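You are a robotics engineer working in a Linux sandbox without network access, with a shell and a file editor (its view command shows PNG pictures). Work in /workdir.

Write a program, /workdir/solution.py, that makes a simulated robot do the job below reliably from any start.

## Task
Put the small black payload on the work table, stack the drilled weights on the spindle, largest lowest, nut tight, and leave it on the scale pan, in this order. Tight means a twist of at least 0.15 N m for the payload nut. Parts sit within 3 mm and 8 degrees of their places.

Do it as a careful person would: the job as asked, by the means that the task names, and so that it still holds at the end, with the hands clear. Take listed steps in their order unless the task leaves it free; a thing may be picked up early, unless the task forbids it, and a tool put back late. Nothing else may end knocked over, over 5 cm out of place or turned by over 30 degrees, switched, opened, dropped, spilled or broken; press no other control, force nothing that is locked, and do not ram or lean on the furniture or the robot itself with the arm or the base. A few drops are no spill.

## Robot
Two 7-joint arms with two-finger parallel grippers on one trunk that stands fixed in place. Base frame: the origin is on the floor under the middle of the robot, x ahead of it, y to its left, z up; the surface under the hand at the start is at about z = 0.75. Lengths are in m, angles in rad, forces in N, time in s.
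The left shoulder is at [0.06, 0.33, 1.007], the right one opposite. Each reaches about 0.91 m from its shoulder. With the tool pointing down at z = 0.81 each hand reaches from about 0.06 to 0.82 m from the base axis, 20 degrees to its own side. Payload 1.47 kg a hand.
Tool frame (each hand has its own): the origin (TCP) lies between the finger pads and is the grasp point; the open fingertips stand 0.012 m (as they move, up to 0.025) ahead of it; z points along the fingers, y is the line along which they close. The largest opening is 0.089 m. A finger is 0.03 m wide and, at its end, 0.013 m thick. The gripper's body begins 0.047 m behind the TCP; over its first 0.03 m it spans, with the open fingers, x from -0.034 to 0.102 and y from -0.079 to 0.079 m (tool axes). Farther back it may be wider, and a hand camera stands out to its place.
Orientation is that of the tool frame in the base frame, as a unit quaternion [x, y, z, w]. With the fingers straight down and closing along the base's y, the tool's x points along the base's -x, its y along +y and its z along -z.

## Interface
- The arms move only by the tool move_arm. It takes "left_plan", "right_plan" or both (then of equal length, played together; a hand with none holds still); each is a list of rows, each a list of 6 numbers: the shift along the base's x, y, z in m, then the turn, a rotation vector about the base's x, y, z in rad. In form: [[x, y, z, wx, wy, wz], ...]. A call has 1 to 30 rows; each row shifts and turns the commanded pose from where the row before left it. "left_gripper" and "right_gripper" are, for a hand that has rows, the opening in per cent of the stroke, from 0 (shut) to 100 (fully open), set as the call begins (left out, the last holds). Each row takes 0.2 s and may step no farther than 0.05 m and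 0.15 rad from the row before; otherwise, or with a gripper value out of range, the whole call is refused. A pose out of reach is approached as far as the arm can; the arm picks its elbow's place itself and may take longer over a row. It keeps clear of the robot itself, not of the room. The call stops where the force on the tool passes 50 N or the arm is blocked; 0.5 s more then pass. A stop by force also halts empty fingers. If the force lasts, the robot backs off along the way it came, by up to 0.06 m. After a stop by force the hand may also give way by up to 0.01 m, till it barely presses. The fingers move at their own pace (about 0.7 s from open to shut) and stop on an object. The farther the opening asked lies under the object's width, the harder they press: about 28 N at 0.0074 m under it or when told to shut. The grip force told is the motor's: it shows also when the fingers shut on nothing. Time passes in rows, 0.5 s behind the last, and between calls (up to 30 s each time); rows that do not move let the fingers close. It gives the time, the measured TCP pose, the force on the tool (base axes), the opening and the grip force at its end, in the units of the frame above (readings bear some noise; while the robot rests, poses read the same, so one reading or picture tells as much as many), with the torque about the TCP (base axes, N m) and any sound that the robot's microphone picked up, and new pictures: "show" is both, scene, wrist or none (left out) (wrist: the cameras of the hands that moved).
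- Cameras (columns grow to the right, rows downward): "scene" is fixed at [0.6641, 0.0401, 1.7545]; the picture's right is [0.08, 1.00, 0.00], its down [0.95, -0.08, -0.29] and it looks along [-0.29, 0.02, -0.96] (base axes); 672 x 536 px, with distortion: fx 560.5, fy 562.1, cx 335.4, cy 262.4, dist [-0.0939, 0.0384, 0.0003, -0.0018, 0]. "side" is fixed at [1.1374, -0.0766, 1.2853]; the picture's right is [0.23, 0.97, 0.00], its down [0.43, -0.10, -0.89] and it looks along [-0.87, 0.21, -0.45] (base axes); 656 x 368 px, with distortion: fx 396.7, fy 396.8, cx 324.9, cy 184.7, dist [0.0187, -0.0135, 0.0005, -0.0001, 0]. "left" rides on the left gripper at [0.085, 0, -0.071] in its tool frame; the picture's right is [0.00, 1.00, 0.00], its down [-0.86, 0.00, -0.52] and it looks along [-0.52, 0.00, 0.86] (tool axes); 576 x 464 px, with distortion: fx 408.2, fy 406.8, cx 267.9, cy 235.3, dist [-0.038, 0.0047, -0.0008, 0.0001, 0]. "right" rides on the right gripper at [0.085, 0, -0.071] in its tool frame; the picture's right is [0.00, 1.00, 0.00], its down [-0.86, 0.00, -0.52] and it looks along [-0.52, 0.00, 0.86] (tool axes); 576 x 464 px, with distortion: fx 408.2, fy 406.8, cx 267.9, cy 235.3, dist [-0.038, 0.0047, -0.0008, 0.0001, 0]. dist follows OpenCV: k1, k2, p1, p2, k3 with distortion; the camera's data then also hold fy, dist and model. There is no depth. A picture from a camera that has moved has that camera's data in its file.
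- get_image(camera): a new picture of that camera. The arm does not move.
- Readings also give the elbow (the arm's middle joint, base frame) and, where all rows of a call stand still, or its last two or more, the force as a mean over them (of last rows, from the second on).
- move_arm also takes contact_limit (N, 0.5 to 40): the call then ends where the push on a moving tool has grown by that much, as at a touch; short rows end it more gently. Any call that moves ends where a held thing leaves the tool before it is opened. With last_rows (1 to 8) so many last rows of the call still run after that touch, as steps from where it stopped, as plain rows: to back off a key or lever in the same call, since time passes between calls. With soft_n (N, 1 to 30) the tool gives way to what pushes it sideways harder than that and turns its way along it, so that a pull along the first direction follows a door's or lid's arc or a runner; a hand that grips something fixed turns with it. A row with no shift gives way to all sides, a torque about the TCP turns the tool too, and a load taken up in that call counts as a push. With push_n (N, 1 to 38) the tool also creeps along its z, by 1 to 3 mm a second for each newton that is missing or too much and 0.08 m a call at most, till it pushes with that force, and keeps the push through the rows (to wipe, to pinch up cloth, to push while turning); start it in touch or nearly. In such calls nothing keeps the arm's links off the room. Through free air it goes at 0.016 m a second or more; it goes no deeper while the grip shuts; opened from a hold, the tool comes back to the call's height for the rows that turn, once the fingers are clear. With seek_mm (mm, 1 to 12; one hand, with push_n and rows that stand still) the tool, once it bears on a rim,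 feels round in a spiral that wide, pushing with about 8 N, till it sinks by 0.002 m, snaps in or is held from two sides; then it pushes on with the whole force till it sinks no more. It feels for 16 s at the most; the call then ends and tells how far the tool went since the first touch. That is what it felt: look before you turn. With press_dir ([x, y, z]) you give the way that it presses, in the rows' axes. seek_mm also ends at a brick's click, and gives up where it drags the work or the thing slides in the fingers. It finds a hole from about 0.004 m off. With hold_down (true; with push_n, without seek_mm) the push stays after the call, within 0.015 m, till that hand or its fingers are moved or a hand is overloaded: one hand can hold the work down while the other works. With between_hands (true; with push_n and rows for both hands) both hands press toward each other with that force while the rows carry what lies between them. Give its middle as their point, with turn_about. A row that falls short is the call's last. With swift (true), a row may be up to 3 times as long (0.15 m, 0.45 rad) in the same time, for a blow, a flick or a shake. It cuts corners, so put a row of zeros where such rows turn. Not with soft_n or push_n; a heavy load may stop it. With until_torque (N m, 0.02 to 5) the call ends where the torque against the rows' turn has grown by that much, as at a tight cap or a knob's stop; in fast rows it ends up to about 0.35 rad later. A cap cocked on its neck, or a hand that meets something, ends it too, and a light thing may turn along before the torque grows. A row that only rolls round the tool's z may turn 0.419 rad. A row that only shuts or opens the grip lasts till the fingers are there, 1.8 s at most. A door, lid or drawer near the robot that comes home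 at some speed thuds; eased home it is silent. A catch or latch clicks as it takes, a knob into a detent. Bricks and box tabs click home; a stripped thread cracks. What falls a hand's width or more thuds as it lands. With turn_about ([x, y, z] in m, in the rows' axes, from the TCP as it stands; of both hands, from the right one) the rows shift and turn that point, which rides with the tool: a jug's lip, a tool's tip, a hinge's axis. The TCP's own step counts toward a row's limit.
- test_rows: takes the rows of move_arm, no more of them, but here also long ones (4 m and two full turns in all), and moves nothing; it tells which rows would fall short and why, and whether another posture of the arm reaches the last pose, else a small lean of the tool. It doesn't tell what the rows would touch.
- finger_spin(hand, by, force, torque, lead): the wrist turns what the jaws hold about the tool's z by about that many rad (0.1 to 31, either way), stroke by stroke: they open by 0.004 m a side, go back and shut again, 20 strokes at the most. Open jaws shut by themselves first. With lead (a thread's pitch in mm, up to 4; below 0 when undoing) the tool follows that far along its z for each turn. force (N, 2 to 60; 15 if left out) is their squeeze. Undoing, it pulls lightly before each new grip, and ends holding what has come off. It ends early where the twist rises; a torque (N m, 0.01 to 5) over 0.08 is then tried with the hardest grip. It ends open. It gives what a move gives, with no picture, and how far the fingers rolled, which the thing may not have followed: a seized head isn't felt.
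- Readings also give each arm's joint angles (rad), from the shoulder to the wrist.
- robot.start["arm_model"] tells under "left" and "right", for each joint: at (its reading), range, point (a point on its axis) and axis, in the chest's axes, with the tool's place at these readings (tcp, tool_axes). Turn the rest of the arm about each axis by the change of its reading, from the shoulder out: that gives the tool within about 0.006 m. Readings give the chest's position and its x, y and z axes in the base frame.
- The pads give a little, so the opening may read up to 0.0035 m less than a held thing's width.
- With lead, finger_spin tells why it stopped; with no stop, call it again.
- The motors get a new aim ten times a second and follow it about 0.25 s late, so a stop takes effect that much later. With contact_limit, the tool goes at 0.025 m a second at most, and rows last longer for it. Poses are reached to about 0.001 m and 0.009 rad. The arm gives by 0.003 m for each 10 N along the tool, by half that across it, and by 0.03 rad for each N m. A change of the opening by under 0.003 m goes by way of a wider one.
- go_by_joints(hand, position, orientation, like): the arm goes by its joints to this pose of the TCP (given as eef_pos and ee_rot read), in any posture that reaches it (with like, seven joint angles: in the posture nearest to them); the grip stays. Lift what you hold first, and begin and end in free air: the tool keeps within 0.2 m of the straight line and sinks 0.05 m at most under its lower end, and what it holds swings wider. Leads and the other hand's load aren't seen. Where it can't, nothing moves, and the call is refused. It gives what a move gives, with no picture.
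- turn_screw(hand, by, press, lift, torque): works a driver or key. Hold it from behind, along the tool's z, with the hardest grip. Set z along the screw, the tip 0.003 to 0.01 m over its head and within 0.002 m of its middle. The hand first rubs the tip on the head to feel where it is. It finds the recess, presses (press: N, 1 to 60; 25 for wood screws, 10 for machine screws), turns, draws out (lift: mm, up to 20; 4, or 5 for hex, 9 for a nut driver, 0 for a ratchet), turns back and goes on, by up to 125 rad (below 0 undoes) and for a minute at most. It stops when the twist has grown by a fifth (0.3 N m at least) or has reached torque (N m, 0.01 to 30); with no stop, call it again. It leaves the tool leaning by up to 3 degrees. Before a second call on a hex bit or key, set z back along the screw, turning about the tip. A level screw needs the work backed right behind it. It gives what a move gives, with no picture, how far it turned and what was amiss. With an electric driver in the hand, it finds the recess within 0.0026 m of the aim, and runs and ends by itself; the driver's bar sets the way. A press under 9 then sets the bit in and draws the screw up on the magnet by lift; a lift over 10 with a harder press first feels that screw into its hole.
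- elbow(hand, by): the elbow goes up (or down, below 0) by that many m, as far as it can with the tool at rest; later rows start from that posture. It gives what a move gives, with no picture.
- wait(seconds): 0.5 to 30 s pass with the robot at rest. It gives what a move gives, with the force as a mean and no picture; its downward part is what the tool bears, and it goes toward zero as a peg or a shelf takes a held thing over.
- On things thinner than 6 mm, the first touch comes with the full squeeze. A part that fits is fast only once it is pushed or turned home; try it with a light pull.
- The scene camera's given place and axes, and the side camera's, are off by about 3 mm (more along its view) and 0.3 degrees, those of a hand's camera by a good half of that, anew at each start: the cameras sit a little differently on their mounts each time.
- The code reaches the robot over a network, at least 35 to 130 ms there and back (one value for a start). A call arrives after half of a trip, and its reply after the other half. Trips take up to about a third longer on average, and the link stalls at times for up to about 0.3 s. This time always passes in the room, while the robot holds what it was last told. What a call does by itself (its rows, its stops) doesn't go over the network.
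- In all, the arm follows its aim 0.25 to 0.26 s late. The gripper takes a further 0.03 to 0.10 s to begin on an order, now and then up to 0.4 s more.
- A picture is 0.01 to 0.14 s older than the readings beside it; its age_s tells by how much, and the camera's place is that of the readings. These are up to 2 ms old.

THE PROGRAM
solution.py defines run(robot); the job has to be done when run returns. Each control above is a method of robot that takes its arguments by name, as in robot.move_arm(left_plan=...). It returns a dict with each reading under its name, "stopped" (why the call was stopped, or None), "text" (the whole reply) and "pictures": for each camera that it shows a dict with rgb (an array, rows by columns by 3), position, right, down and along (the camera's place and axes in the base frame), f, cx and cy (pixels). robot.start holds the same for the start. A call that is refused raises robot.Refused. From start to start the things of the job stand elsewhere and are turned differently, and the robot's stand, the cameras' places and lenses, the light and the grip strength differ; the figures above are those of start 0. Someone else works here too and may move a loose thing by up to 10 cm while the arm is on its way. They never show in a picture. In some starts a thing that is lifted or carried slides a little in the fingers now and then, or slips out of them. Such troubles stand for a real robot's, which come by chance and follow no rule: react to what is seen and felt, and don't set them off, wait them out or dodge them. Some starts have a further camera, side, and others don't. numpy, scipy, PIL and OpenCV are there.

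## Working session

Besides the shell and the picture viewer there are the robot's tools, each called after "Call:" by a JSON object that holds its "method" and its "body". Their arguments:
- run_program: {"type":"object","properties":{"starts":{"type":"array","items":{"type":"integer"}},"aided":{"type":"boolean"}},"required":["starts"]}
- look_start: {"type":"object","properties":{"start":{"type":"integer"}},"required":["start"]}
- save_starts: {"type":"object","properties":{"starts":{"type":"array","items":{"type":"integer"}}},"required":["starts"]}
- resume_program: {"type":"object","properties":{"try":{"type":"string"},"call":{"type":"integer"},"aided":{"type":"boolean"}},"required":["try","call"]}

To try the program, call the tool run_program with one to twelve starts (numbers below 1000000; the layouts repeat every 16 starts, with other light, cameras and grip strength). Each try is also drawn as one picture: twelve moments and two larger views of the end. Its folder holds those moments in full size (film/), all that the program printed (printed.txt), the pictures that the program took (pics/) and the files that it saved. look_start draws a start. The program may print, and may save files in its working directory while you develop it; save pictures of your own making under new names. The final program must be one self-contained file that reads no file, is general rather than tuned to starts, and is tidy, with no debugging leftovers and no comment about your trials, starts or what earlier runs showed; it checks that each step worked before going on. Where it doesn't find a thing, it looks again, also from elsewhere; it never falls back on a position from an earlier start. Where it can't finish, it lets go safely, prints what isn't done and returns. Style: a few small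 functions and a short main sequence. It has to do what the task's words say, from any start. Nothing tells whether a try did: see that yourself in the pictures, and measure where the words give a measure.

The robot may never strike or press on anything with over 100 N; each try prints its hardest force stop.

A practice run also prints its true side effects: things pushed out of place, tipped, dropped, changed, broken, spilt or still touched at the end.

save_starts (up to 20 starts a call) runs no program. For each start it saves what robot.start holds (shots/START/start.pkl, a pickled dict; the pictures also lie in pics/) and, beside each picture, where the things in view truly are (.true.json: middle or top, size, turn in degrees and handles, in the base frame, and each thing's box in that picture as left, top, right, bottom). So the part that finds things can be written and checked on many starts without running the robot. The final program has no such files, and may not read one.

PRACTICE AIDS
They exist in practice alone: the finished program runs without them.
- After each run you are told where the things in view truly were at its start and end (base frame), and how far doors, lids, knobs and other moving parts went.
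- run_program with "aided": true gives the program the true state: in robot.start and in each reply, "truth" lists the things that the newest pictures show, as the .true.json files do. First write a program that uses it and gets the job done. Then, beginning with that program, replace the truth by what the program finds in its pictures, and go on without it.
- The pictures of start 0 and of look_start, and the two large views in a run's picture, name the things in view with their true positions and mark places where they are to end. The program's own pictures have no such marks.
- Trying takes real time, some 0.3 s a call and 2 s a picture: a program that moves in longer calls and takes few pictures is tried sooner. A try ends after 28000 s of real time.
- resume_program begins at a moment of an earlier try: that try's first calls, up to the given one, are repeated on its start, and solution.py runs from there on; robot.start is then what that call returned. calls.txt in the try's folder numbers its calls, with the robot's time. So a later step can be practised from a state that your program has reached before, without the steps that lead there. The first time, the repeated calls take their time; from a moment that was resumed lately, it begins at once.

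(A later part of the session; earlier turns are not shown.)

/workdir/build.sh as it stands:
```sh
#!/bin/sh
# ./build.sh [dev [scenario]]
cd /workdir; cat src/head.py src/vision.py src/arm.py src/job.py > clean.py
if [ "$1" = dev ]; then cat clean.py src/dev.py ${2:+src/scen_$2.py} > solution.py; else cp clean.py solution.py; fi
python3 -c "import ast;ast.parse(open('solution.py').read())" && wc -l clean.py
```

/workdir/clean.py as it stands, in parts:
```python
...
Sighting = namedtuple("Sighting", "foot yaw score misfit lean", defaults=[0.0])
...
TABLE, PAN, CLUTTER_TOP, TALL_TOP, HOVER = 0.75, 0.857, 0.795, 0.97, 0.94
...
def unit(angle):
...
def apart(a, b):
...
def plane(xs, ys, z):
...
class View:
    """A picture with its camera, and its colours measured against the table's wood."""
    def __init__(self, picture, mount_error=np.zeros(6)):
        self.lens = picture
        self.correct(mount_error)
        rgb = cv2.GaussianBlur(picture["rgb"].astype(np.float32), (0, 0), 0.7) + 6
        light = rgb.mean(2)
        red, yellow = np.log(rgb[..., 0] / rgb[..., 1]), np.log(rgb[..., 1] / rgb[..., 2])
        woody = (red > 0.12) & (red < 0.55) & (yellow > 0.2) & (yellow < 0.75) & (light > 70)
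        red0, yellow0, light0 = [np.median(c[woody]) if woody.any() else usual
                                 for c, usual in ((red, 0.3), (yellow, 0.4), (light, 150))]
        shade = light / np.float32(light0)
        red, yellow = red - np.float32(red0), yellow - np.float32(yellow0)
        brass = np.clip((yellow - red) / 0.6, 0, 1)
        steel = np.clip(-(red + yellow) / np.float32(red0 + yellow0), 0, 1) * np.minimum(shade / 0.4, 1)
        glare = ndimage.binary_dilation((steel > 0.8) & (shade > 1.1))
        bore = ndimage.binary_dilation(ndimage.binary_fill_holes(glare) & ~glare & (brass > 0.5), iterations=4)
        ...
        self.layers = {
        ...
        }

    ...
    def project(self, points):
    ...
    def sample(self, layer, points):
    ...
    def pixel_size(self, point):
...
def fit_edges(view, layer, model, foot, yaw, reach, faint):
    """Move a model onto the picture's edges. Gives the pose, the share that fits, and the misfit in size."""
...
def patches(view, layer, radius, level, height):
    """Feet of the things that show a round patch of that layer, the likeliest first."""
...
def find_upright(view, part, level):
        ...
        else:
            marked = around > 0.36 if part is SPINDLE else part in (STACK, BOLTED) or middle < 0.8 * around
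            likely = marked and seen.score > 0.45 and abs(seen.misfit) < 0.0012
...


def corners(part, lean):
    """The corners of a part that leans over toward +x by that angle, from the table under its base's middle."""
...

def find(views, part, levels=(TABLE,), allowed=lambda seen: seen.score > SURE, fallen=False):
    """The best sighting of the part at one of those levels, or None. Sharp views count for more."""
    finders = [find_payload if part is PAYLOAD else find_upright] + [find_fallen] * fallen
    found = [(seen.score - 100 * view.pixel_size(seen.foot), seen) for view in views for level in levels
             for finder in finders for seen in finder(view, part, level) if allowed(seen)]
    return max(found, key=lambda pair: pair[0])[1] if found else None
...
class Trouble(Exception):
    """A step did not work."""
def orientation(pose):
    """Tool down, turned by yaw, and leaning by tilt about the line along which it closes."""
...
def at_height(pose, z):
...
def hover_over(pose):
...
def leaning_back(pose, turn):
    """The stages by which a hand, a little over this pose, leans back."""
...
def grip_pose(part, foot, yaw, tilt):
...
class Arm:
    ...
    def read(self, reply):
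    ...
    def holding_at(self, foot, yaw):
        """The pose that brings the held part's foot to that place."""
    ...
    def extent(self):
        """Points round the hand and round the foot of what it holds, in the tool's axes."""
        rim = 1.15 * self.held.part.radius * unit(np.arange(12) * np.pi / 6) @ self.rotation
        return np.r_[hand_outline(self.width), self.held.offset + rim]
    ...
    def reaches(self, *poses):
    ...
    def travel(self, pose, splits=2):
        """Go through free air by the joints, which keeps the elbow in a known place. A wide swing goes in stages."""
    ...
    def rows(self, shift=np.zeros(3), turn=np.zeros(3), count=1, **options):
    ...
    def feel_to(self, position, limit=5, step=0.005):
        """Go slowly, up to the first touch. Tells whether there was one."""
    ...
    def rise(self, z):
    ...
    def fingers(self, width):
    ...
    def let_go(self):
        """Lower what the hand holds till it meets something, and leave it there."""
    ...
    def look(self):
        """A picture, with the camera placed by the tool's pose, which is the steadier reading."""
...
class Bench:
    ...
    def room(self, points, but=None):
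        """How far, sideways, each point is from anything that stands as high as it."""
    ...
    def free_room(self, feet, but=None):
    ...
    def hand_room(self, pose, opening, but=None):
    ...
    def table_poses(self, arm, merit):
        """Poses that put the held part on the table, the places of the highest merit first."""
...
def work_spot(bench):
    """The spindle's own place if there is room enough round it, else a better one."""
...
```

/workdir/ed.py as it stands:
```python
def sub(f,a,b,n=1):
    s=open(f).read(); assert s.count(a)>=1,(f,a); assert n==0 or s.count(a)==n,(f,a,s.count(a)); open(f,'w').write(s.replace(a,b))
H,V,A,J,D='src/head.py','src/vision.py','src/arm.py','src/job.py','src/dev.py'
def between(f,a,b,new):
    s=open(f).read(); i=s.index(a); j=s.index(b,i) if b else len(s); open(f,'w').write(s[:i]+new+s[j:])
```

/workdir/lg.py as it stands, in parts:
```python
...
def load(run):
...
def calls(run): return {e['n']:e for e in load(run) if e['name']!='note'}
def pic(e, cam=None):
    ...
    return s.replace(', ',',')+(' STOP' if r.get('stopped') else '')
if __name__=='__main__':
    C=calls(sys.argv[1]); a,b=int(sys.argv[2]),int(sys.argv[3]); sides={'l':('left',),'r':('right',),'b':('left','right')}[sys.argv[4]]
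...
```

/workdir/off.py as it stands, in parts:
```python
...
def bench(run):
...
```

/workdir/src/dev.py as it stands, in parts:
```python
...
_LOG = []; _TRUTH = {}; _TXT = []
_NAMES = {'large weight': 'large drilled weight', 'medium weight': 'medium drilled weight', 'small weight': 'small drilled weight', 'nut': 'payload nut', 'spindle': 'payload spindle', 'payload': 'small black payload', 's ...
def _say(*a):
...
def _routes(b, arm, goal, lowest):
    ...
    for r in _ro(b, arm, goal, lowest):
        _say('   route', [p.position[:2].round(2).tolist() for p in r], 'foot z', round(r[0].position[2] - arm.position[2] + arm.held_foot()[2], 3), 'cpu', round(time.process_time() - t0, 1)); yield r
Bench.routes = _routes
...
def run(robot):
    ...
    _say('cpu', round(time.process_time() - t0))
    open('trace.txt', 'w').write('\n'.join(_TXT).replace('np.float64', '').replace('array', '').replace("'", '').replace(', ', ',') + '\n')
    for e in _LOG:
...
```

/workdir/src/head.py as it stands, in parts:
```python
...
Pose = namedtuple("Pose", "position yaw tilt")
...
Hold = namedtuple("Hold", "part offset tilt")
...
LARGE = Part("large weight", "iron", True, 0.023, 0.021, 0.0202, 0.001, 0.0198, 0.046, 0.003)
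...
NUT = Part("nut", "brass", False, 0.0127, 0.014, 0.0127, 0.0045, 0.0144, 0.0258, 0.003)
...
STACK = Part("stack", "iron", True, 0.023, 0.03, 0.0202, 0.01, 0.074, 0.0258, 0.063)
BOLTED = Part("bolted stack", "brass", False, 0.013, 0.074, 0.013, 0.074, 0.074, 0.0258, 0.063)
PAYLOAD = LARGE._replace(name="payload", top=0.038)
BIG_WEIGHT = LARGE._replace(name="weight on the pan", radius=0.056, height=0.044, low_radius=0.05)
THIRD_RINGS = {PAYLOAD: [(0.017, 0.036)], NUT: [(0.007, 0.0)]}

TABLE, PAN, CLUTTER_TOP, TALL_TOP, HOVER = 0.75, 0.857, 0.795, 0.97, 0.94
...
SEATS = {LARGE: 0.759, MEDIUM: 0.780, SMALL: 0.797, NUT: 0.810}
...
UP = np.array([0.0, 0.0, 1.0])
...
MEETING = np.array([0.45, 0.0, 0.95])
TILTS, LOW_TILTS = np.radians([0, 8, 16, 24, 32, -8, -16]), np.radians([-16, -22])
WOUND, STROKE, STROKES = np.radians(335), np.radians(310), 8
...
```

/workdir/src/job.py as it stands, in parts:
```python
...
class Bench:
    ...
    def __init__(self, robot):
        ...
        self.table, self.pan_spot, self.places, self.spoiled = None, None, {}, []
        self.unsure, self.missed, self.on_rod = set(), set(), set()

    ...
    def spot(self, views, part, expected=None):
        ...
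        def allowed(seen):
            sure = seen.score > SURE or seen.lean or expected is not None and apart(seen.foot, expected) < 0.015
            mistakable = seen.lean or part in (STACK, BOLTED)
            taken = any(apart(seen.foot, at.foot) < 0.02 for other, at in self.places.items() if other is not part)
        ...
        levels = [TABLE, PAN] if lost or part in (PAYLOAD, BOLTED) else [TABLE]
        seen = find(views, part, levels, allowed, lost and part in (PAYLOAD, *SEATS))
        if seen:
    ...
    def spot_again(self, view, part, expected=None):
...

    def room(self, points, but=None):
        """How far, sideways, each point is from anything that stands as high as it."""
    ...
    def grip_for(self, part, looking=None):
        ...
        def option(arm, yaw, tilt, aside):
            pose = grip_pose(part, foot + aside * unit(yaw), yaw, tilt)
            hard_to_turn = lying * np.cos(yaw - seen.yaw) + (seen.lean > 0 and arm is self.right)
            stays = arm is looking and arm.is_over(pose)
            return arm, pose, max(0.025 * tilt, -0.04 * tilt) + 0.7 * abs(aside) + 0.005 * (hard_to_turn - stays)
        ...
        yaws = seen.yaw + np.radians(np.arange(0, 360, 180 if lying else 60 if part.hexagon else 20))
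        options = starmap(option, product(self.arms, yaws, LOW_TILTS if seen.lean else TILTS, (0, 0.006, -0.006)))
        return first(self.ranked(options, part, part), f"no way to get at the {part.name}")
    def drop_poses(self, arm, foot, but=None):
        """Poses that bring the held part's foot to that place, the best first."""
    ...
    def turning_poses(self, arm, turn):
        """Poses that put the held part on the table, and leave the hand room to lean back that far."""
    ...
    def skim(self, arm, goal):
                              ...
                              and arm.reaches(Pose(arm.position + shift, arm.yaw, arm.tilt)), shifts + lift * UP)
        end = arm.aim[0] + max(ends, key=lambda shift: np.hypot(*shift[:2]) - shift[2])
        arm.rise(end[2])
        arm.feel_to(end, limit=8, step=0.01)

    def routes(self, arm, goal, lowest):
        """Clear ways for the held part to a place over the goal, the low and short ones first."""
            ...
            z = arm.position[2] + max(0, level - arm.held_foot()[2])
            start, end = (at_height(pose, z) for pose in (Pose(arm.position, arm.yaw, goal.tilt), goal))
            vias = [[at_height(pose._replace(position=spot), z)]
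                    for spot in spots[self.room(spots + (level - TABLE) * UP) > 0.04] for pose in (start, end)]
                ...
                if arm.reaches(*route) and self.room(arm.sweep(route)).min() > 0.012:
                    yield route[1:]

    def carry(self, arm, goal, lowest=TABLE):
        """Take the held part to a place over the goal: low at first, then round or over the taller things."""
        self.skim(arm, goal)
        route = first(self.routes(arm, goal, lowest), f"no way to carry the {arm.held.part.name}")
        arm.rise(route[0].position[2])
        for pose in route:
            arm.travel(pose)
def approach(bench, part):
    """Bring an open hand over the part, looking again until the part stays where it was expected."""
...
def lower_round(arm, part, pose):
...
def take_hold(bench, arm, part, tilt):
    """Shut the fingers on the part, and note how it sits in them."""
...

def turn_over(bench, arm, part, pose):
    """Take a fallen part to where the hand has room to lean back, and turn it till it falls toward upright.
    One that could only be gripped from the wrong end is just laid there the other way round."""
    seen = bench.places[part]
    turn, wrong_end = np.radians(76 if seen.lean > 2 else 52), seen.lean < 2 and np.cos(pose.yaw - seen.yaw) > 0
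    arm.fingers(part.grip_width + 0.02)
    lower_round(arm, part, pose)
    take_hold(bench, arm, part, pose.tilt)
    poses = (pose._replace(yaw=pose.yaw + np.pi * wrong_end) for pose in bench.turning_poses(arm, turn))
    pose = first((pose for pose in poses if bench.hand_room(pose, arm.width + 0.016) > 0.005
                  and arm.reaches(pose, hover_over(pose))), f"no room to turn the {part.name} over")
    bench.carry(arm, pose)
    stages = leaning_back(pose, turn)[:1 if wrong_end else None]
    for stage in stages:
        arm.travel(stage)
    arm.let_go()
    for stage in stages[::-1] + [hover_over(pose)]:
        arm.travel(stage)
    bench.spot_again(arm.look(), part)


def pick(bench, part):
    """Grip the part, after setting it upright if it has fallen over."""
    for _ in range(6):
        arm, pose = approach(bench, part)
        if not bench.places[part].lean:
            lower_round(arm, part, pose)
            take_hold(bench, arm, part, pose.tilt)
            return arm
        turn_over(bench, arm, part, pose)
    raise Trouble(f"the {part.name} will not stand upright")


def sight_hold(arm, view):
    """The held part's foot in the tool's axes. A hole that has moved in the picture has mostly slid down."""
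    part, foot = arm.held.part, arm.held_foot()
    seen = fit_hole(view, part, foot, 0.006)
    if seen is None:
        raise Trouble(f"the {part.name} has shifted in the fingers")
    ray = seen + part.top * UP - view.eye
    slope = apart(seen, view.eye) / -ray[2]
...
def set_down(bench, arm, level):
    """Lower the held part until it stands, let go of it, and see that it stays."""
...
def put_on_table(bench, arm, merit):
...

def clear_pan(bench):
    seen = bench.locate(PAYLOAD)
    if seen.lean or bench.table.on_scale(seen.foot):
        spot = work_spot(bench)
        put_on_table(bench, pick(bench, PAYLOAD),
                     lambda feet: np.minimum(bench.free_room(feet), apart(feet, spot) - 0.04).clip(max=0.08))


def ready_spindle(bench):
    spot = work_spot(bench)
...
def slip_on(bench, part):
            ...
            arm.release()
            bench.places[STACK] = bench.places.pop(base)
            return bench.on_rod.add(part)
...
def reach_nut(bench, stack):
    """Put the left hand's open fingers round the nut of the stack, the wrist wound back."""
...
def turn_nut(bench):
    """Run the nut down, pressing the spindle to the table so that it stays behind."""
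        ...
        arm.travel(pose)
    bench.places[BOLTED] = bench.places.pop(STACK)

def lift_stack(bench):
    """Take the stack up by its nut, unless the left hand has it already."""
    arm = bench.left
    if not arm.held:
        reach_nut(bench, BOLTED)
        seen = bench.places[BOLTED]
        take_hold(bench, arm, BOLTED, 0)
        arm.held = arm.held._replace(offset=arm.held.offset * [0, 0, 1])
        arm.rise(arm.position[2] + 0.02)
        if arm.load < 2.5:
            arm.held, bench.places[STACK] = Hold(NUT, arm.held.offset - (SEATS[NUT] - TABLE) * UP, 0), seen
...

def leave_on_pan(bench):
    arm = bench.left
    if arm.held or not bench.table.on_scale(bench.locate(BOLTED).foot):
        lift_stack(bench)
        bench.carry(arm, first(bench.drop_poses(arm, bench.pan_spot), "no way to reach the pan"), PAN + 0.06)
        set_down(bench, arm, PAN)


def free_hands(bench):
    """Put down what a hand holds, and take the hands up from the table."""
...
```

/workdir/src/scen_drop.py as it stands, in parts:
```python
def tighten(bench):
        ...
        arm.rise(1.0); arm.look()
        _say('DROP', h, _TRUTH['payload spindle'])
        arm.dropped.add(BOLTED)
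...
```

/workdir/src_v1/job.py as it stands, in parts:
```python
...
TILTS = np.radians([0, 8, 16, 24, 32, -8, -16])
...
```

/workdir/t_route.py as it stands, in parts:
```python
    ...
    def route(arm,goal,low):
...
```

View /workdir/runs/030_start25/film.png

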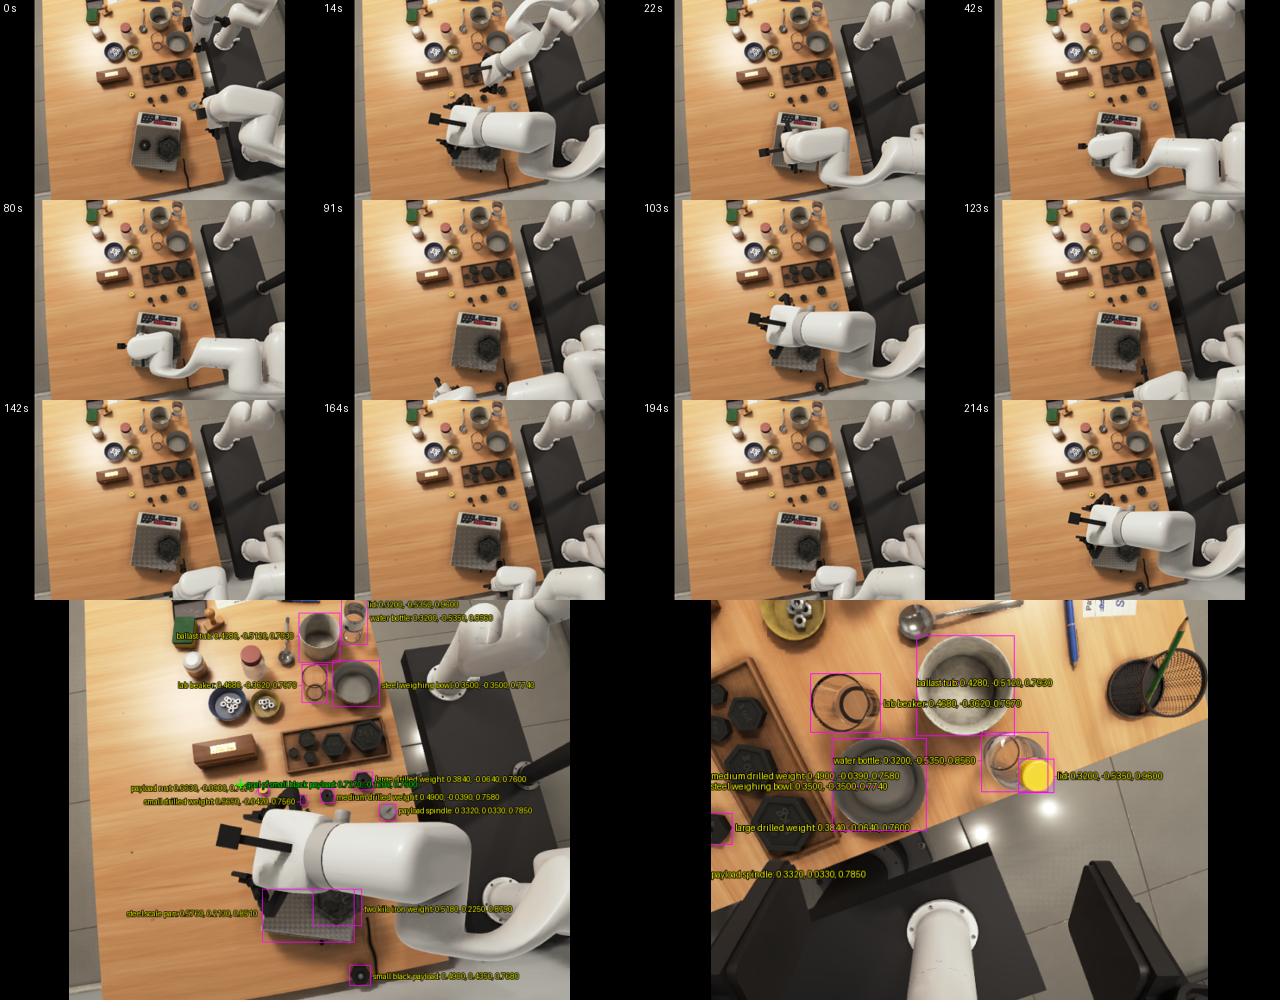

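```bash
cd /workdir; cat > t_slips.py <<'EOF'
from lg import *
import glob, os
tot=0; rows=[]; expo=[]
for d in sorted(glob.glob('runs/0[12][0-9]_*')+glob.glob('runs/03*_*')):
    run=d[5:]
    if not os.path.exists(d+'/log.pkl') or int(run[:3])<14: continue
    try: L=load(run)
    except Exception: continue
    cur=None
    for e in L:
        if not isinstance(e,dict) or 'name' not in e: continue
        if e['name']=='note':
            if e['kind']=='pick': cur=dict(part=e['part'],side=e['side'],t0=None,path=0,last=None,z0=None,n=0)
            continue
        r=e['r']
        if not cur or cur['side']+'_eef_pos' not in r: continue
        s=cur['side']; p=np.array(r[s+'_eef_pos']); w=r[s+'_gripper_width']
        if cur['last'] is None: cur['last']=p; cur['z0']=p[2]; cur['tl']=r['time']; cur['w']=w if w>0.003 else 0.02
        if e['kw'].get(s+'_gripper',0)>0: tot+=1; cur=None; continue
        if cur['t0'] is None and (p[2]>cur['z0']+0.005 or e is not None and 'left the tool' in str(r.get('stopped'))): cur['t0']=r['time']-1
        cur['path']+=np.linalg.norm(p-cur['last']); cur['last']=p
        if w<0.5*cur['w'] or 'left the tool' in str(r.get('stopped')):
            rows.append((run,cur['part'][:4],round(r['time']-(cur['t0'] or r['time']),1),round(cur['path'],2),round(p[2]-cur['z0'],3),e['name'][:4])); tot+=1; cur=None
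print(tot,len(rows))
for r in rows: print(*r)
EOF
python3 t_slips.py
```

```text
330 15
015_start2 medi 1.0 0.07 0.001 go_b
016_start10 medi 0.0 0.0 0.0 move
016_start3 payl 1.0 0.16 0.0 go_b
016_start3 larg 1.0 0.0 0.0 move
016_start3 larg 1.0 0.0 0.0 move
024_start8 smal 3.3 0.1 0.057 move
029_start21 spin 1.0 0.06 0.06 move
029_start21 larg 1.0 0.1 0.1 move
029_start21 spin 4.0 0.32 0.061 go_b
029_start22 payl 1.0 0.4 -0.064 move
029_start22 medi 1.0 0.1 0.102 move
029_start23 bolt 4.6 0.08 0.015 move
029_start24 medi 1.0 0.06 0.001 move
029_start29 larg 1.0 0.12 0.083 move
030_start25 payl 11.1 0.27 0.087 go_b
```

```bash
cd /workdir; ls -d runs/*start11; cat > t_pay.py <<'EOF'
from off import *
RUNS=['029_start17','029_start24','030_start25','029_start29','022_start3','029_start22','029_start23']
for run in RUNS:
    b=bench(run); arm=b.left; seen=b.places.pop(S.PAYLOAD); spot=S.work_spot(b)
    print(run,seen.foot.round(3),'edge',round(b.table.left_edge,2))
    feet=b.table.points[::3,::3].reshape(-1,3); feet=feet[(b.free_room(feet)>0.045)&(S.apart(feet,seen.foot)<0.26)&(S.apart(feet,spot)>0.12)]
    feet=feet[np.argsort(S.apart(feet,seen.foot))]
    line=seen.foot+np.linspace(0,1,15)[:,None,None]*(feet-seen.foot)*[1,1,0]+0.015*S.UP
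    feet=feet[b.room(line).min(0)>0.04]
    for tilt in np.radians([0,8,16,24,-16]):
        best=None
        for y in seen.yaw+np.radians(np.arange(0,360,60)):
            pose=S.grip_pose(S.PAYLOAD,seen.foot,y,tilt)
            if not arm.reaches(pose,S.hover_over(pose)) or b.hand_room(pose,0.062)<0.008: continue
            arm.position=pose.position; arm.rotation=S.orientation(pose); arm.yaw=y
            arm.held=S.Hold(S.PAYLOAD,arm.rotation.T@(seen.foot-arm.position),tilt)
            for f in feet:
                if best and S.apart(f,seen.foot)>best[0]: break
                if S.apart(f,arm.shoulder)>0.72+0.25*abs(tilt): continue
                for yy in y+np.radians([0,40,-40,80,-80]):
                    g=arm.holding_at(f,yy)
                    if b.hand_room(g,0.062)>0.012 and arm.reaches(g,S.at_height(g,0.9),S.hover_over(g)):
                        best=(S.apart(f,seen.foot),f,y,yy); break
        print('   ',round(np.degrees(tilt)),best and (round(best[0],3),best[1][:2].round(3),np.degrees(best[2:]).round()%360))
EOF
time python3 t_pay.py | sed 's/np.float64//g; s/array//g' | paste - - - - - - | tr -s ' \t' ' '
```

```text
runs/016_start11
029_start17 [0.661 0.182 0.857] edge 0.45 0 None 8 ((0.162), ([0.784, 0.288]), ([193., 193.])) 16 ((0.254), ([ 0.676, -0.072]), ([193., 193.])) 24 ((0.254), ([ 0.676, -0.072]), ([193., 193.])) -16 None
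029_start24 [0.652 0.185 0.857] edge 0.46 0 None 8 ((0.201), ([0.784, 0.336]), ([173., 213.])) 16 ((0.15), ([0.796, 0.144]), ([173., 173.])) 24 ((0.217), ([0.784, 0.012]), ([173., 173.])) -16 None
030_start25 [0.624 0.195 0.857] edge 0.45 0 ((0.197), ([0.748, 0.348]), ([171., 211.])) 8 ((0.13), ([0.748, 0.156]), ([171., 171.])) 16 ((0.15), ([0.76 , 0.132]), ([171., 171.])) 24 ((0.162), ([0.784, 0.168]), ([171., 171.])) -16 None
029_start29 [0.596 0.264 0.857] edge 0.5 0 ((0.117), ([0.712, 0.276]), ([194., 194.])) 8 ((0.128), ([0.724, 0.264]), ([194., 194.])) 16 ((0.148), ([0.736, 0.312]), ([194., 194.])) 24 ((0.152), ([0.748, 0.264]), ([14., 94.])) -16 ((0.152), ([0.748, 0.264]), ([194., 274.]))
022_start3 [0.51 0.267 0.857] edge 0.5 0 None 8 None 16 None 24 None -16 None
029_start22 [0.556 0.191 0.857] edge 0.45 0 ((0.126), ([0.676, 0.228]), ([194., 194.])) 8 ((0.137), ([0.688, 0.228]), ([194., 194.])) 16 ((0.158), ([0.712, 0.216]), ([14., 94.])) 24 ((0.158), ([0.712, 0.216]), ([14., 94.])) -16 ((0.124), ([0.664, 0.252]), ([194., 194.]))
029_start23 [0.539 0.178 0.857] edge 0.45 0 ((0.134), ([0.664, 0.228]), ([190., 190.])) 8 ((0.134), ([0.664, 0.228]), ([190., 190.])) 16 ((0.153), ([0.688, 0.216]), ([ 10., 290.])) 24 ((0.157), ([0.688, 0.228]), ([10., 90.])) -16 ((0.123), ([0.652, 0.228]), ([190., 190.]))
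real	0m33.149s
user	0m32.966s
sys	0m0.238s
```

```bash
cd /workdir; cat > t_a.py <<'EOF'
from off import *
b=bench('030_start25'); C=calls('030_start25'); arm=b.left; spot=S.work_spot(b)
arm.read(C[18]['r']); foot=b.places.pop(S.PAYLOAD).foot; arm.held=S.Hold(S.PAYLOAD,arm.rotation.T@(foot-arm.position),0)
t=time.time(); G=b.table_poses(arm,lambda feet: np.minimum(b.free_room(feet), S.apart(feet, spot) - 0.04).clip(max=0.08))
for i in range(4):
    g=next(G); print(g,time.time()-t,[arm.reaches(S.at_height(g,z)) for z in (0.9,0.94,0.955,0.968,1.0)])
print(b.left.wall)
EOF
python3 t_a.py
```

```text
Pose(position=array([0.3757, 0.2606, 0.7761]), yaw=np.float64(5.422930127281997), tilt=0) 7.94002628326416 [True, True, False, False, False]
Pose(position=array([0.3754, 0.2598, 0.7761]), yaw=np.float64(6.819193528877461), tilt=0) 7.959500312805176 [True, True, False, False, False]
Pose(position=array([0.3755, 0.2604, 0.7761]), yaw=np.float64(5.771995977680864), tilt=0) 7.97879958152771 [True, True, False, False, False]
Pose(position=array([0.3753, 0.26  , 0.7761]), yaw=np.float64(6.470127678478596), tilt=0) 7.998353481292725 [True, True, False, False, False]
0.4570000000000007
```

```bash
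cd /workdir; cat > t_top.py <<'EOF'
from lg import *
import clean as S
def shots():
    for run in ('030_start19','030_start24'):
        C=calls(run); ns=[n for n in C if C[n]['pics']]
        T=[C[n]['truth']['payload spindle'] for n in ns if C[n]['truth'] and 'payload spindle' in C[n]['truth']][-1]
        first=[n for n in ns if C[n]['truth'] and C[n]['truth'].get('payload spindle',{}).get('tilt',0)>20][0]
        for n in ns:
            if n>=first: yield run,n,S.View(pic(C[n])),np.array(T['centre'])
if __name__=='__main__':
    ims=[]
    for run,n,v,c in shots():
        u,w=v.project(c); h=int(0.065/v.pixel_size(c))
        if not(20<u<556 and 20<w<444) : continue
        im=cv2.getRectSubPix(v.lens['rgb'][...,::-1].copy(),(2*h,2*h),(float(u),float(w))); im=cv2.resize(im,(200,200),interpolation=cv2.INTER_CUBIC)
        cv2.putText(im,str(n),(2,14),0,0.5,(255,255,255)); ims.append(im)
    ims=ims[:18]+[ims[0]*0]*(18-len(ims[:18]))
    cv2.imwrite('viz/top.png',np.vstack([np.hstack(ims[i:i+6]) for i in (0,6,12)]))
EOF
python3 t_top.py; python3 - <<'EOF'
import sys; sys.path.insert(0,'/workdir')
from lg import *
import glob
for d in sorted(glob.glob('runs/02[2-9]_*')+glob.glob('runs/03*_*')):
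    try: C=calls(d[5:])
    except Exception: continue
    for n,e in C.items():
        if e['kw'].get('contact_limit')==8 and e['r'].get('stopped'): print(d[5:],n,e['r']['stopped'][:90])
EOF
```

```text
029_start23 194 stopped in row 8 (left hand): the held thing left the tool; the commanded pose is now the 
029_start24 82 stopped in row 7 (right hand): the held thing left the tool; the commanded pose is now the
030_start25 21 stopped in row 13 (left hand): the force on the tool changed by as much as was asked; the 
```

View /workdir/viz/top.png

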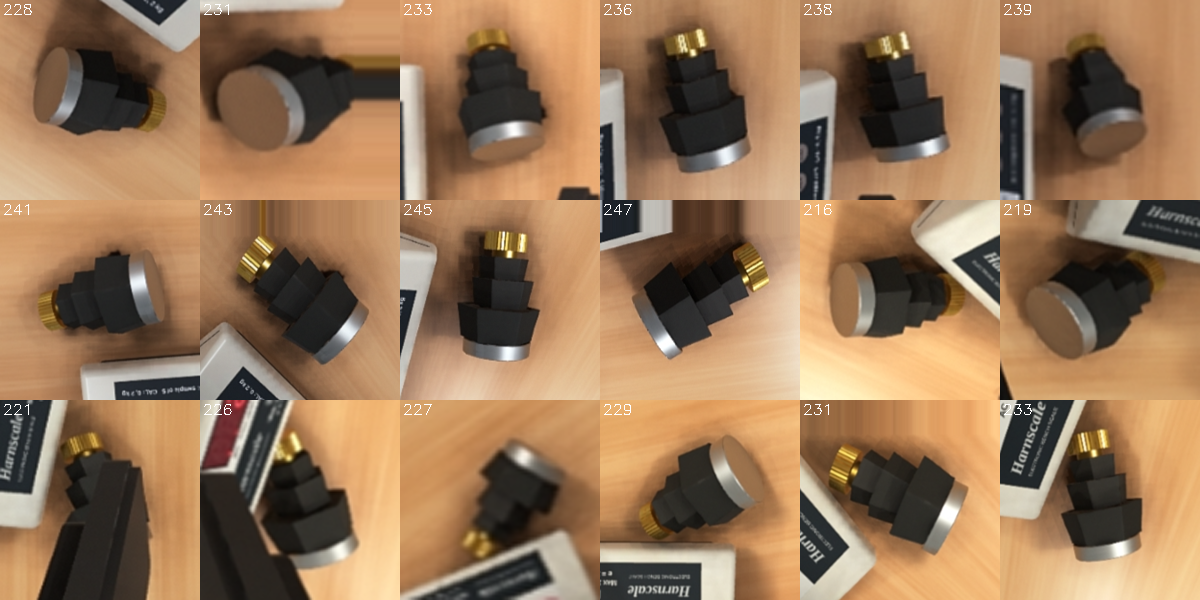

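```bash
cd /workdir; cat > t_top2.py <<'EOF'
from t_top import *
from functools import partial
import sys
P=S.STACK._replace(name='x'); YAW={'030_start19':np.arctan2(.066-.055,.591-.546),'030_start24':np.arctan2(.033-.014,.504-.462)}
for rings in ([(0.012,0.06)],[(0.0125,0.06)]):
  S.THIRD_RINGS[P]=rings
  for run,n,v,c in shots():
    shape=S.corners(P,np.radians(104)); ahead,_,up=shape.mean(0); out=[]
    for middle in S.patches(v,'iron',P.radius,S.TABLE,up):
        fits=[S.fit_edges(v,'iron',partial(S.silhouette,v,shape),middle-ahead*S.unit(y),y,0.008,0.08) for y in np.radians(range(0,360,30))]
        s=max(fits,key=lambda s:s.score); mid=s.foot+0.034*S.unit(s.yaw)
        nut=v.sample('brass',s.foot+0.068*S.unit(s.yaw+np.array([-.08,0,.08]))+0.022*S.UP).mean()
        if S.apart(mid,c)<0.03: out.append(('*',round(s.score,2),round(s.misfit*1000,1),(1000*(mid-c)[:2]).round().tolist(),round((np.degrees(s.yaw-YAW[run])+180)%360-180),round(float(nut),2)))
        elif s.score>0.35 and nut>0.2: out.append((round(s.score,2),round(s.misfit*1000,1),round(float(nut),2)))
    if out: print(n,str(out).replace('np.float64','').replace(' ',''))
  break
EOF
python3 t_top2.py
```

```text
228 [('*',(0.29),(0.3),[4.0,15.0],121,0.0)]
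231 [('*',(0.4),(-0.2),[1.0,4.0],4,0.2)]
233 [('*',(0.32),(-1.1),[8.0,4.0],-2,0.71),((0.45),(-2.7),0.57)]
236 [('*',(0.55),(-0.3),[-1.0,0.0],1,0.72)]
238 [('*',(0.56),(-0.3),[-1.0,1.0],2,0.81)]
239 [('*',(0.44),(-2.5),[14.0,10.0],73,0.0),((0.43),(-1.3),0.6)]
241 [('*',(0.27),(-0.2),[3.0,0.0],3,0.88),('*',(0.17),(0.1),[-15.0,21.0],22,0.0)]
243 [('*',(0.38),(0.2),[-1.0,-0.0],2,0.84)]
245 [('*',(0.43),(-0.2),[-1.0,-0.0],1,0.9)]
247 [('*',(0.31),(0.2),[-4.0,15.0],-6,0.9)]
216 [('*',(0.32),(0.2),[5.0,6.0],120,0.0)]
219 [('*',(0.43),(0.1),[4.0,5.0],-125,0.0)]
221 [('*',(0.41),(0.2),[8.0,5.0],-126,0.0)]
226 [('*',(0.62),(-1.0),[-1.0,-0.0],0,0.58)]
227 [('*',(0.6),(-0.3),[-3.0,7.0],6,0.46)]
229 [('*',(0.3),(-0.5),[2.0,8.0],112,0.0)]
231 [('*',(0.51),(-0.1),[1.0,-2.0],0,0.93)]
233 [('*',(0.5),(-0.3),[-1.0,0.0],1,0.81)]
235 [('*',(0.51),(-0.2),[-3.0,0.0],0,0.96)]
```

```bash
cd /workdir; cat > t_top2.py <<'EOF'
from t_top import *
from clean import *
YAW={'030_start19':np.arctan2(.066-.055,.591-.546),'030_start24':np.arctan2(.033-.014,.504-.462)}
TOPPLED_MARKS = {"steel": [(10, 0, 50), (9, 12, 47)], "brass": [(68, 0, 26), (67, 9, 22)],
                 "iron": [(24, 20, 34), (28, 0, 46), (44, 13, 28), (56, 8, 24)], "wood": [(22, 33, 25), (52, 25, 18)]}
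def find_toppled(view, part, level):
    shifts, yaws = np.arange(-7, 8) * 0.002, np.radians(np.arange(0, 360, 5.0))
    axes = 0.001 * Rotation.from_euler("z", yaws[:,None]).as_matrix()
    for middle in patches(view, "iron", part.radius, level, 0.025):
        feet = middle + plane(shifts, shifts, 0).reshape(-1, 1, 3) - 0.028 * unit(yaws)
        shown = [np.mean([view.sample(layer, feet + axes @ (ahead, side * aside, up))
                          for ahead, aside, up in marks for side in (-1, 1)], 0) for layer, marks in TOPPLED_MARKS.items()]
        scores = np.mean(shown, 0)
        best = np.unravel_index(scores.argmax(), scores.shape)
        yield Sighting(feet[best], yaws[best[1]], scores[best], 0, np.radians(104)), [round(float(s[best]),2) for s in shown]
for run,n,v,c in shots():
    out=[]
    for s,sh in find_toppled(v,STACK,TABLE):
        mid=s.foot+0.034*unit(s.yaw)
        if apart(mid,c)<0.03: out.append(('*',round(s.score,2),(1000*(mid-c)[:2]).round().tolist(),round((np.degrees(s.yaw-YAW[run])+180)%360-180),sh))
        elif s.score>0.55: out.append((round(s.score,2),s.foot[:2].round(2).tolist(),sh))
    if out: print(n,str(out).replace('np.float64','').replace('np.float32','').replace(' ',''))
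print('upright')
for run in ('029_start23','029_start17','029_start21'):
    C=calls(run); ns=[n for n in C if C[n]['pics']][-12:]
    print([ (n,round(float(s.score),2),min(sh)) for n in ns for s,sh in find_toppled(View(pic(C[n])),STACK,TABLE) if s.score>0.6])
EOF
python3 t_top2.py
```

```text
228 [('*',(0.77),[-2.0,2.0],1,[0.99,0.87,0.72,0.5]),((0.58),[0.51,-0.1],[0.88,0.01,0.47,0.96]),((0.57),[0.45,-0.11],[0.86,0.0,0.68,0.75])]
231 [('*',(0.57),[1.0,7.0],11,[0.89,0.0,0.66,0.75])]
233 [('*',(0.79),[6.0,2.0],1,[0.95,0.76,0.68,0.75]),((0.58),[0.73,-0.26],[1.0,0.59,0.54,0.19]),((0.56),[0.42,0.03],[0.57,0.0,0.68,1.0])]
236 [((0.58),[0.67,0.24],[0.73,0.0,0.58,1.0]),('*',(0.74),[6.0,-2.0],1,[0.97,0.77,0.72,0.5]),((0.55),[0.61,-0.07],[0.48,0.02,0.71,1.0]),((0.55),[0.61,0.17],[0.53,0.0,0.67,1.0])]
238 [((0.59),[0.67,0.25],[0.8,0.0,0.54,1.0]),('*',(0.73),[-0.0,1.0],-4,[0.97,0.79,0.68,0.5]),((0.57),[0.43,0.06],[0.54,0.01,0.72,1.0])]
239 [('*',(0.71),[6.0,-0.0],1,[0.95,0.68,0.73,0.5]),((0.6),[0.77,0.19],[0.93,0.0,0.49,1.0]),((0.66),[0.7,-0.28],[1.0,0.34,0.3,1.0])]
241 [('*',(0.79),[2.0,2.0],1,[0.95,0.78,0.67,0.75])]
243 [('*',(0.77),[-0.0,-4.0],1,[1.0,0.91,0.66,0.5])]
245 [('*',(0.77),[2.0,-2.0],1,[0.99,0.89,0.68,0.5]),((0.56),[0.44,0.13],[1.0,0.0,0.74,0.5])]
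247 [('*',(0.79),[-0.0,4.0],1,[0.99,0.97,0.69,0.5]),((0.57),[0.53,-0.09],[0.72,0.09,0.49,0.98])]
216 [('*',(0.69),[-4.0,2.0],1,[0.81,0.76,0.68,0.5])]
219 [('*',(0.72),[-2.0,4.0],1,[0.86,0.79,0.73,0.5]),((0.56),[0.38,-0.01],[0.48,0.03,0.72,1.0]),((0.62),[0.57,0.05],[0.97,0.65,0.35,0.5])]
221 [('*',(0.7),[3.0,1.0],-9,[0.48,0.9,0.66,0.75])]
224 [((0.58),[0.61,-0.06],[0.47,0.16,0.68,1.0])]
226 [('*',(0.64),[1.0,1.0],-4,[0.88,0.58,0.62,0.5])]
227 [('*',(0.7),[-3.0,3.0],-4,[0.82,0.78,0.69,0.5])]
229 [('*',(0.79),[2.0,-2.0],1,[0.86,0.89,0.68,0.75]),((0.61),[0.56,0.08],[0.84,0.88,0.46,0.25])]
231 [('*',(0.82),[4.0,-2.0],1,[0.91,0.95,0.67,0.75]),((0.56),[0.48,0.1],[0.83,0.71,0.45,0.25]),((0.56),[0.56,0.08],[0.88,0.89,0.47,0.0])]
233 [('*',(0.81),[3.0,1.0],-4,[0.86,0.94,0.68,0.75])]
235 [('*',(0.7),[-4.0,4.0],6,[0.87,0.73,0.69,0.5])]
upright
[(125, 0.68, 0.45), (125, 0.67, 0.51), (125, 0.74, 0.5), (132, 0.72, 0.42), (132, 0.79, 0.69), (132, 0.69, 0.5), (187, 0.74, 0.46), (187, 0.79, 0.7), (187, 0.74, 0.5), (201, 0.66, 0.42), (210, 0.7, 0.34)]
[(86, 0.67, 0.21), (122, 0.62, 0.45), (126, 0.75, 0.17), (132, 0.69, 0.5), (132, 0.64, 0.5), (140, 0.61, 0.3), (224, 0.62, 0.0)]
[(283, 0.64, 0.44), (285, 0.67, 0.29), (286, 0.61, 0.02), (289, 0.68, 0.52), (289, 0.65, 0.41), (344, 0.62, 0.0), (349, 0.61, 0.24), (352, 0.61, 0.36), (354, 0.66, 0.23), (355, 0.6, 0.01), (358, 0.65, 0.43), (358, 0.63, 0.39), (407, 0.6, 0.0), (407, 0.61, 0.0)]
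```

```bash
cd /workdir; sed -i 's/"wood": \[(22, 33, 25), (52, 25, 18)\]/"light": [(24, 30, 28), (44, 23, 22), (57, 19, 18)]/; s/scores = np.mean(shown, 0)/scores = np.prod(shown, 0)/; s/elif s.score>0.55/elif s.score>0.12/; s/if s.score>0.6\]/if s.score>0.15]/; s/(24, 20, 34), (28, 0, 46), (44, 13, 28), (56, 8, 24)/(24, 22, 30), (28, 0, 46), (44, 15, 25), (56, 11, 21)/' t_top2.py; python3 t_top2.py | cut -c1-220
```

```text
228 [('*',(0.37),[-2.0,2.0],1,[0.99,0.87,0.72,0.6])]
231 [('*',(0.06),[2.0,4.0],1,[0.9,0.15,0.72,0.66])]
233 [('*',(0.31),[6.0,-0.0],1,[0.98,0.78,0.67,0.59]),((0.26),[0.72,-0.26],[1.0,0.62,0.52,0.81])]
236 [('*',(0.29),[2.0,-1.0],-4,[0.96,0.79,0.73,0.53])]
238 [('*',(0.29),[-0.0,1.0],-4,[0.97,0.79,0.66,0.58])]
239 [('*',(0.27),[6.0,2.0],1,[0.95,0.68,0.72,0.57]),((0.2),[0.73,-0.27],[1.0,0.62,0.45,0.73])]
241 [('*',(0.37),[2.0,-0.0],1,[1.0,0.91,0.7,0.58])]
243 [('*',(0.35),[4.0,-3.0],-4,[1.0,0.88,0.67,0.6])]
245 [('*',(0.33),[4.0,-0.0],1,[1.0,0.82,0.72,0.56])]
247 [('*',(0.4),[-0.0,4.0],1,[0.99,0.97,0.69,0.61])]
216 [('*',(0.31),[-1.0,3.0],-4,[0.81,0.72,0.69,0.78])]
219 [('*',(0.28),[0.0,4.0],1,[0.86,0.78,0.71,0.59]),((0.19),[0.57,0.06],[1.0,0.55,0.44,0.78])]
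221 [('*',(0.16),[3.0,-1.0],-4,[0.48,0.92,0.68,0.54])]
226 [('*',(0.27),[1.0,1.0],-4,[0.88,0.58,0.6,0.87])]
227 [('*',(0.27),[-3.0,5.0],-4,[0.82,0.74,0.67,0.67])]
229 [('*',(0.31),[2.0,-4.0],1,[0.86,0.88,0.69,0.59]),((0.22),[0.52,0.1],[0.9,0.7,0.39,0.86]),((0.22),[0.56,0.08],[0.84,0.88,0.45,0.67])]
231 [('*',(0.34),[6.0,-2.0],1,[0.91,0.95,0.68,0.59]),((0.22),[0.5,0.1],[0.88,0.71,0.48,0.73]),((0.21),[0.55,0.09],[0.92,0.8,0.46,0.62])]
233 [('*',(0.34),[3.0,1.0],-4,[0.86,0.94,0.68,0.61]),((0.14),[0.55,0.08],[0.68,0.66,0.43,0.7])]
235 [('*',(0.31),[-1.0,3.0],-9,[0.85,0.7,0.69,0.76])]
upright
[(125, 0.18, 0.45), (125, 0.18, 0.56), (125, 0.31, 0.5), (132, 0.16, 0.39), (132, 0.28, 0.6), (132, 0.24, 0.5), (187, 0.21, 0.54), (187, 0.29, 0.6), (187, 0.26, 0.49), (201, 0.19, 0.46), (206, 0.27, 0.34), (210, 0.16, 0.
[(132, 0.19, 0.51), (132, 0.17, 0.52), (224, 0.22, 0.57)]
[(407, 0.16, 0.36), (407, 0.16, 0.37)]
```

```bash
cd /workdir; cat > /tmp/e5.py <<'EOF'
from ed import *
sub(H, 'PAYLOAD = LARGE._replace', 'DROPPED_STACK = BOLTED._replace(name="dropped stack", grip_width=0.046, grip_height=0.003)\nPAYLOAD = LARGE._replace')
sub(H, 'THIRD_RINGS = {PAYLOAD: [(0.017, 0.036)], NUT: [(0.007, 0.0)]}\n', '''STACKS = STACK, BOLTED, DROPPED_STACK
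THIRD_RINGS = {PAYLOAD: [(0.017, 0.036)], NUT: [(0.007, 0.0)]}
# Where a toppled stack shows each colour: mm along it from the large weight's base, to either side, and up.
TOPPLED_MARKS = {"steel": [(0, 0, 50), (-1, 12, 47)],
                 "brass": [(58, 0, 26), (57, 9, 22)],
                 "iron": [(14, 22, 30), (18, 0, 46), (34, 15, 25), (46, 11, 21)],
                 "light": [(14, 30, 28), (34, 23, 22), (47, 19, 18)]}
''')
sub(V, "part in (STACK, BOLTED) or middle", "part in STACKS or middle")
sub(V, '''def find(views, part,''', '''def find_toppled(view, part, level):
    """The bolted stack on its side shows as a steel band, a dark cone and the brass nut in a row."""
    shifts, yaws = np.arange(-7, 8) * 0.002, np.radians(np.arange(0, 360, 5.0))
    axes = 0.001 * Rotation.from_rotvec(yaws[:, None] * UP).as_matrix()
    for middle in patches(view, "iron", LARGE.radius, level, 0.025):
        feet = middle + plane(shifts, shifts, 0).reshape(-1, 1, 3) - 0.018 * unit(yaws)
        scores = np.prod([np.mean([view.sample(layer, feet + axes @ (along, side * aside, up))
                                   for along, aside, up in marks for side in (-1, 1)], 0)
                          for layer, marks in TOPPLED_MARKS.items()], 0)
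        best = np.unravel_index(scores.argmax(), scores.shape)
        if scores[best] > 0.2:
            yield Sighting(feet[best], yaws[best[1]], scores[best], 0, np.radians(104))


def find(views, part,''')
sub(V, '''    finders = [find_payload if part is PAYLOAD else find_upright] + [find_fallen] * fallen
''', '''    finders = [find_payload if part is PAYLOAD else find_upright]
    finders += [find_toppled if part is DROPPED_STACK else find_fallen] * fallen
''')
sub(A, "rim = 1.15 * self.held.part.radius * unit(", "rim = 1.15 * LARGE.radius * unit(")
sub(J, "mistakable = seen.lean or part in (STACK, BOLTED)", "mistakable = seen.lean or part in STACKS")
sub(J, "lost and part in (PAYLOAD, *SEATS))", "lost and part in (PAYLOAD, DROPPED_STACK, *SEATS))")
sub(J, "self.unsure, self.missed, self.on_rod = set(), set(), set()", "self.unsure, self.missed, self.on_rod = set(), {DROPPED_STACK}, set()")
# grips for fallen parts
sub(J, '''            hard_to_turn = lying * np.cos(yaw - seen.yaw) + (seen.lean > 0 and arm is self.right)
''', '''            hard_to_turn = lying * np.cos(yaw - seen.yaw) + (seen.lean > 0) * (int(arm is self.right) + 6 * (tilt > -0.2))
''')
sub(J, "LOW_TILTS if seen.lean else TILTS, (0, 0.006, -0.006)", "TILTS, (0, 0.006, -0.006)")
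sub(H, "TILTS, LOW_TILTS = np.radians([0, 8, 16, 24, 32, -8, -16]), np.radians([-16, -22])", "TILTS = np.radians([0, 8, 16, 24, 32, -8, -16, -22])")
between(J, "def turn_over(", "def sight_hold(", '''def turn_over(bench, arm, part, pose):
    """Take a fallen part to where the hand has room to lean back, and turn it till it falls toward upright.
    One that could only be gripped awkwardly is just laid on open ground, the other way round if need be."""
    seen = bench.places[part]
    turn, wrong_end = np.radians(76 if seen.lean > 1.6 else 52), seen.lean < 2 and np.cos(pose.yaw - seen.yaw) > 0
    arm.fingers(part.grip_width + 0.024)
    lower_round(arm, part, pose)
    take_hold(bench, arm, part, pose.tilt)
    if pose.tilt > -0.2:
        poses, turn = bench.table_poses(arm, bench.open_ground), 0
    else:
        poses = (pose._replace(yaw=pose.yaw + np.pi * wrong_end) for pose in bench.turning_poses(arm, turn))
    pose = first((pose for pose in poses if bench.hand_room(pose, arm.width + 0.016) > 0.005
                  and arm.reaches(pose, hover_over(pose))), f"no room to turn the {part.name} over")
    bench.carry(arm, pose)
    stages = leaning_back(pose, turn)[:None if turn and not wrong_end else 1]
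    for stage in stages:
        arm.travel(stage)
    arm.let_go()
    for stage in stages[::-1] + [hover_over(pose)]:
        arm.travel(stage)
    bench.spot_again(arm.look(), part)


def stand_up(bench, part):
    """Bring an open hand over the part, after setting it upright if it has fallen over."""
    for _ in range(6):
        arm, pose = approach(bench, part)
        if not bench.places[part].lean:
            return arm, pose
        turn_over(bench, arm, part, pose)
    raise Trouble(f"the {part.name} will not stand upright")


def pick(bench, part):
    arm, pose = stand_up(bench, part)
    lower_round(arm, part, pose)
    take_hold(bench, arm, part, pose.tilt)
    return arm


''')
# skim and routes
sub(J, '''        end = arm.aim[0] + max(ends, key=lambda shift: np.hypot(*shift[:2]) - shift[2])
        arm.rise(end[2])
        arm.feel_to(end, limit=8, step=0.01)
''', '''        start, end = arm.aim[0], arm.aim[0] + max(ends, key=lambda shift: np.hypot(*shift[:2]) - shift[2])
        arm.rise(end[2])
        if arm.feel_to(end, limit=8, step=0.01):
            arm.feel_to(np.r_[start[:2], end[2]], limit=8, step=0.01)
            part = arm.held.part
            arm.let_go()
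            raise Trouble(f"the {part.name} touched something while it was carried")
''')
sub(J, '''            start, end = (at_height(pose, z) for pose in (Pose(arm.position, arm.yaw, goal.tilt), goal))
''', '''            start = at_height(Pose(arm.position, arm.yaw, goal.tilt), z)
            end = at_height(goal, min(z, hover_over(goal).position[2]))
''')
sub(J, "                    yield route[1:]\n", "                    yield route\n")
sub(J, '''        route = first(self.routes(arm, goal, lowest), f"no way to carry the {arm.held.part.name}")
        arm.rise(route[0].position[2])
''', '''        start, *route = first(self.routes(arm, goal, lowest), f"no way to carry the {arm.held.part.name}")
        arm.rise(start.position[2])
''')
between(J, "def clear_pan(", "def ready_spindle(", '''def clear_pan(bench):
    spot = work_spot(bench)
    put_on_table(bench, pick(bench, PAYLOAD),
                 lambda feet: np.minimum(bench.free_room(feet), apart(feet, spot) - 0.04).clip(max=0.08))


''')
sub(J, '''    if not arm.held:
        reach_nut(bench, BOLTED)
''', '''    if not arm.held:
        if BOLTED not in bench.places or BOLTED in bench.unsure:
            bench.places.pop(BOLTED, None)
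            stand_up(bench, DROPPED_STACK)
            bench.rename(DROPPED_STACK, BOLTED)
        reach_nut(bench, BOLTED)
''')
sub(J, '''    def room(self, points, but=None):''', '''    def rename(self, part, whole):
        self.places[whole] = self.places.pop(part)
        self.unsure.discard(whole)

    def room(self, points, but=None):''')
sub(J, "bench.places[STACK] = bench.places.pop(base)", "bench.rename(base, STACK)")
sub(J, "bench.places[BOLTED] = bench.places.pop(STACK)", "bench.rename(STACK, BOLTED)")
between(J, "def leave_on_pan(", "def free_hands(", '''def leave_on_pan(bench):
    arm = bench.left
    lift_stack(bench)
    bench.carry(arm, first(bench.drop_poses(arm, bench.pan_spot), "no way to reach the pan"), PAN + 0.06)
    set_down(bench, arm, PAN)


''')
sub(D, "'bolted stack': 'payload spindle'}", "'bolted stack': 'payload spindle', 'dropped stack': 'payload spindle'}")
sub(D, "[p.position[:2].round(2).tolist() for p in r]", "[p.position[:2].round(2).tolist() for p in r[1:]]")
EOF
PYTHONPATH=. python3 /tmp/e5.py; cat > src/scen_drop.py <<'EOF'


_ti = tighten; _done = []
def tighten(bench):
    arm = bench.left
    if STACK in bench.places: turn_nut(bench)
    while not _done:
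        lift_stack(bench)
        pose = first(bench.table_poses(arm, lambda feet: bench.free_room(feet).clip(max=0.06)), 'x')
        bench.carry(arm, pose, TABLE + 0.16)
        arm.fingers(0.06); arm.rows(count=5)
        arm.rise(1.0); arm.look()
        _say('DROP', _TRUTH['payload spindle'])
        if _TRUTH['payload spindle']['tilt'] > 20: _done.append(1)
    _ti(bench)
EOF
./build.sh dev drop; sed -n '/def grip_for/,/no way to get/p' src/job.py
```

```text
1140 clean.py
    def grip_for(self, part, looking=None):
        """The best arm and pose to grip the part. An arm that is `looking` at it would rather stay."""
        def option(arm, yaw, tilt, aside):
            pose = grip_pose(part, foot + aside * unit(yaw), yaw, tilt)
            hard_to_turn = lying * np.cos(yaw - seen.yaw) + (seen.lean > 0) * (int(arm is self.right) + 6 * (tilt > -0.2))
            stays = arm is looking and arm.is_over(pose)
            return arm, pose, max(0.025 * tilt, -0.04 * tilt) + 0.7 * abs(aside) + 0.005 * (hard_to_turn - stays)

        seen = self.locate(part)
        lying = 0 < seen.lean < 2
        foot = seen.foot + 0.015 * lying * unit(seen.yaw)
        yaws = seen.yaw + np.radians(np.arange(0, 360, 180 if lying else 60 if part.hexagon else 20))
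        options = starmap(option, product(self.arms, yaws, TILTS, (0, 0.006, -0.006)))
        return first(self.ranked(options, part, part), f"no way to get at the {part.name}")
```

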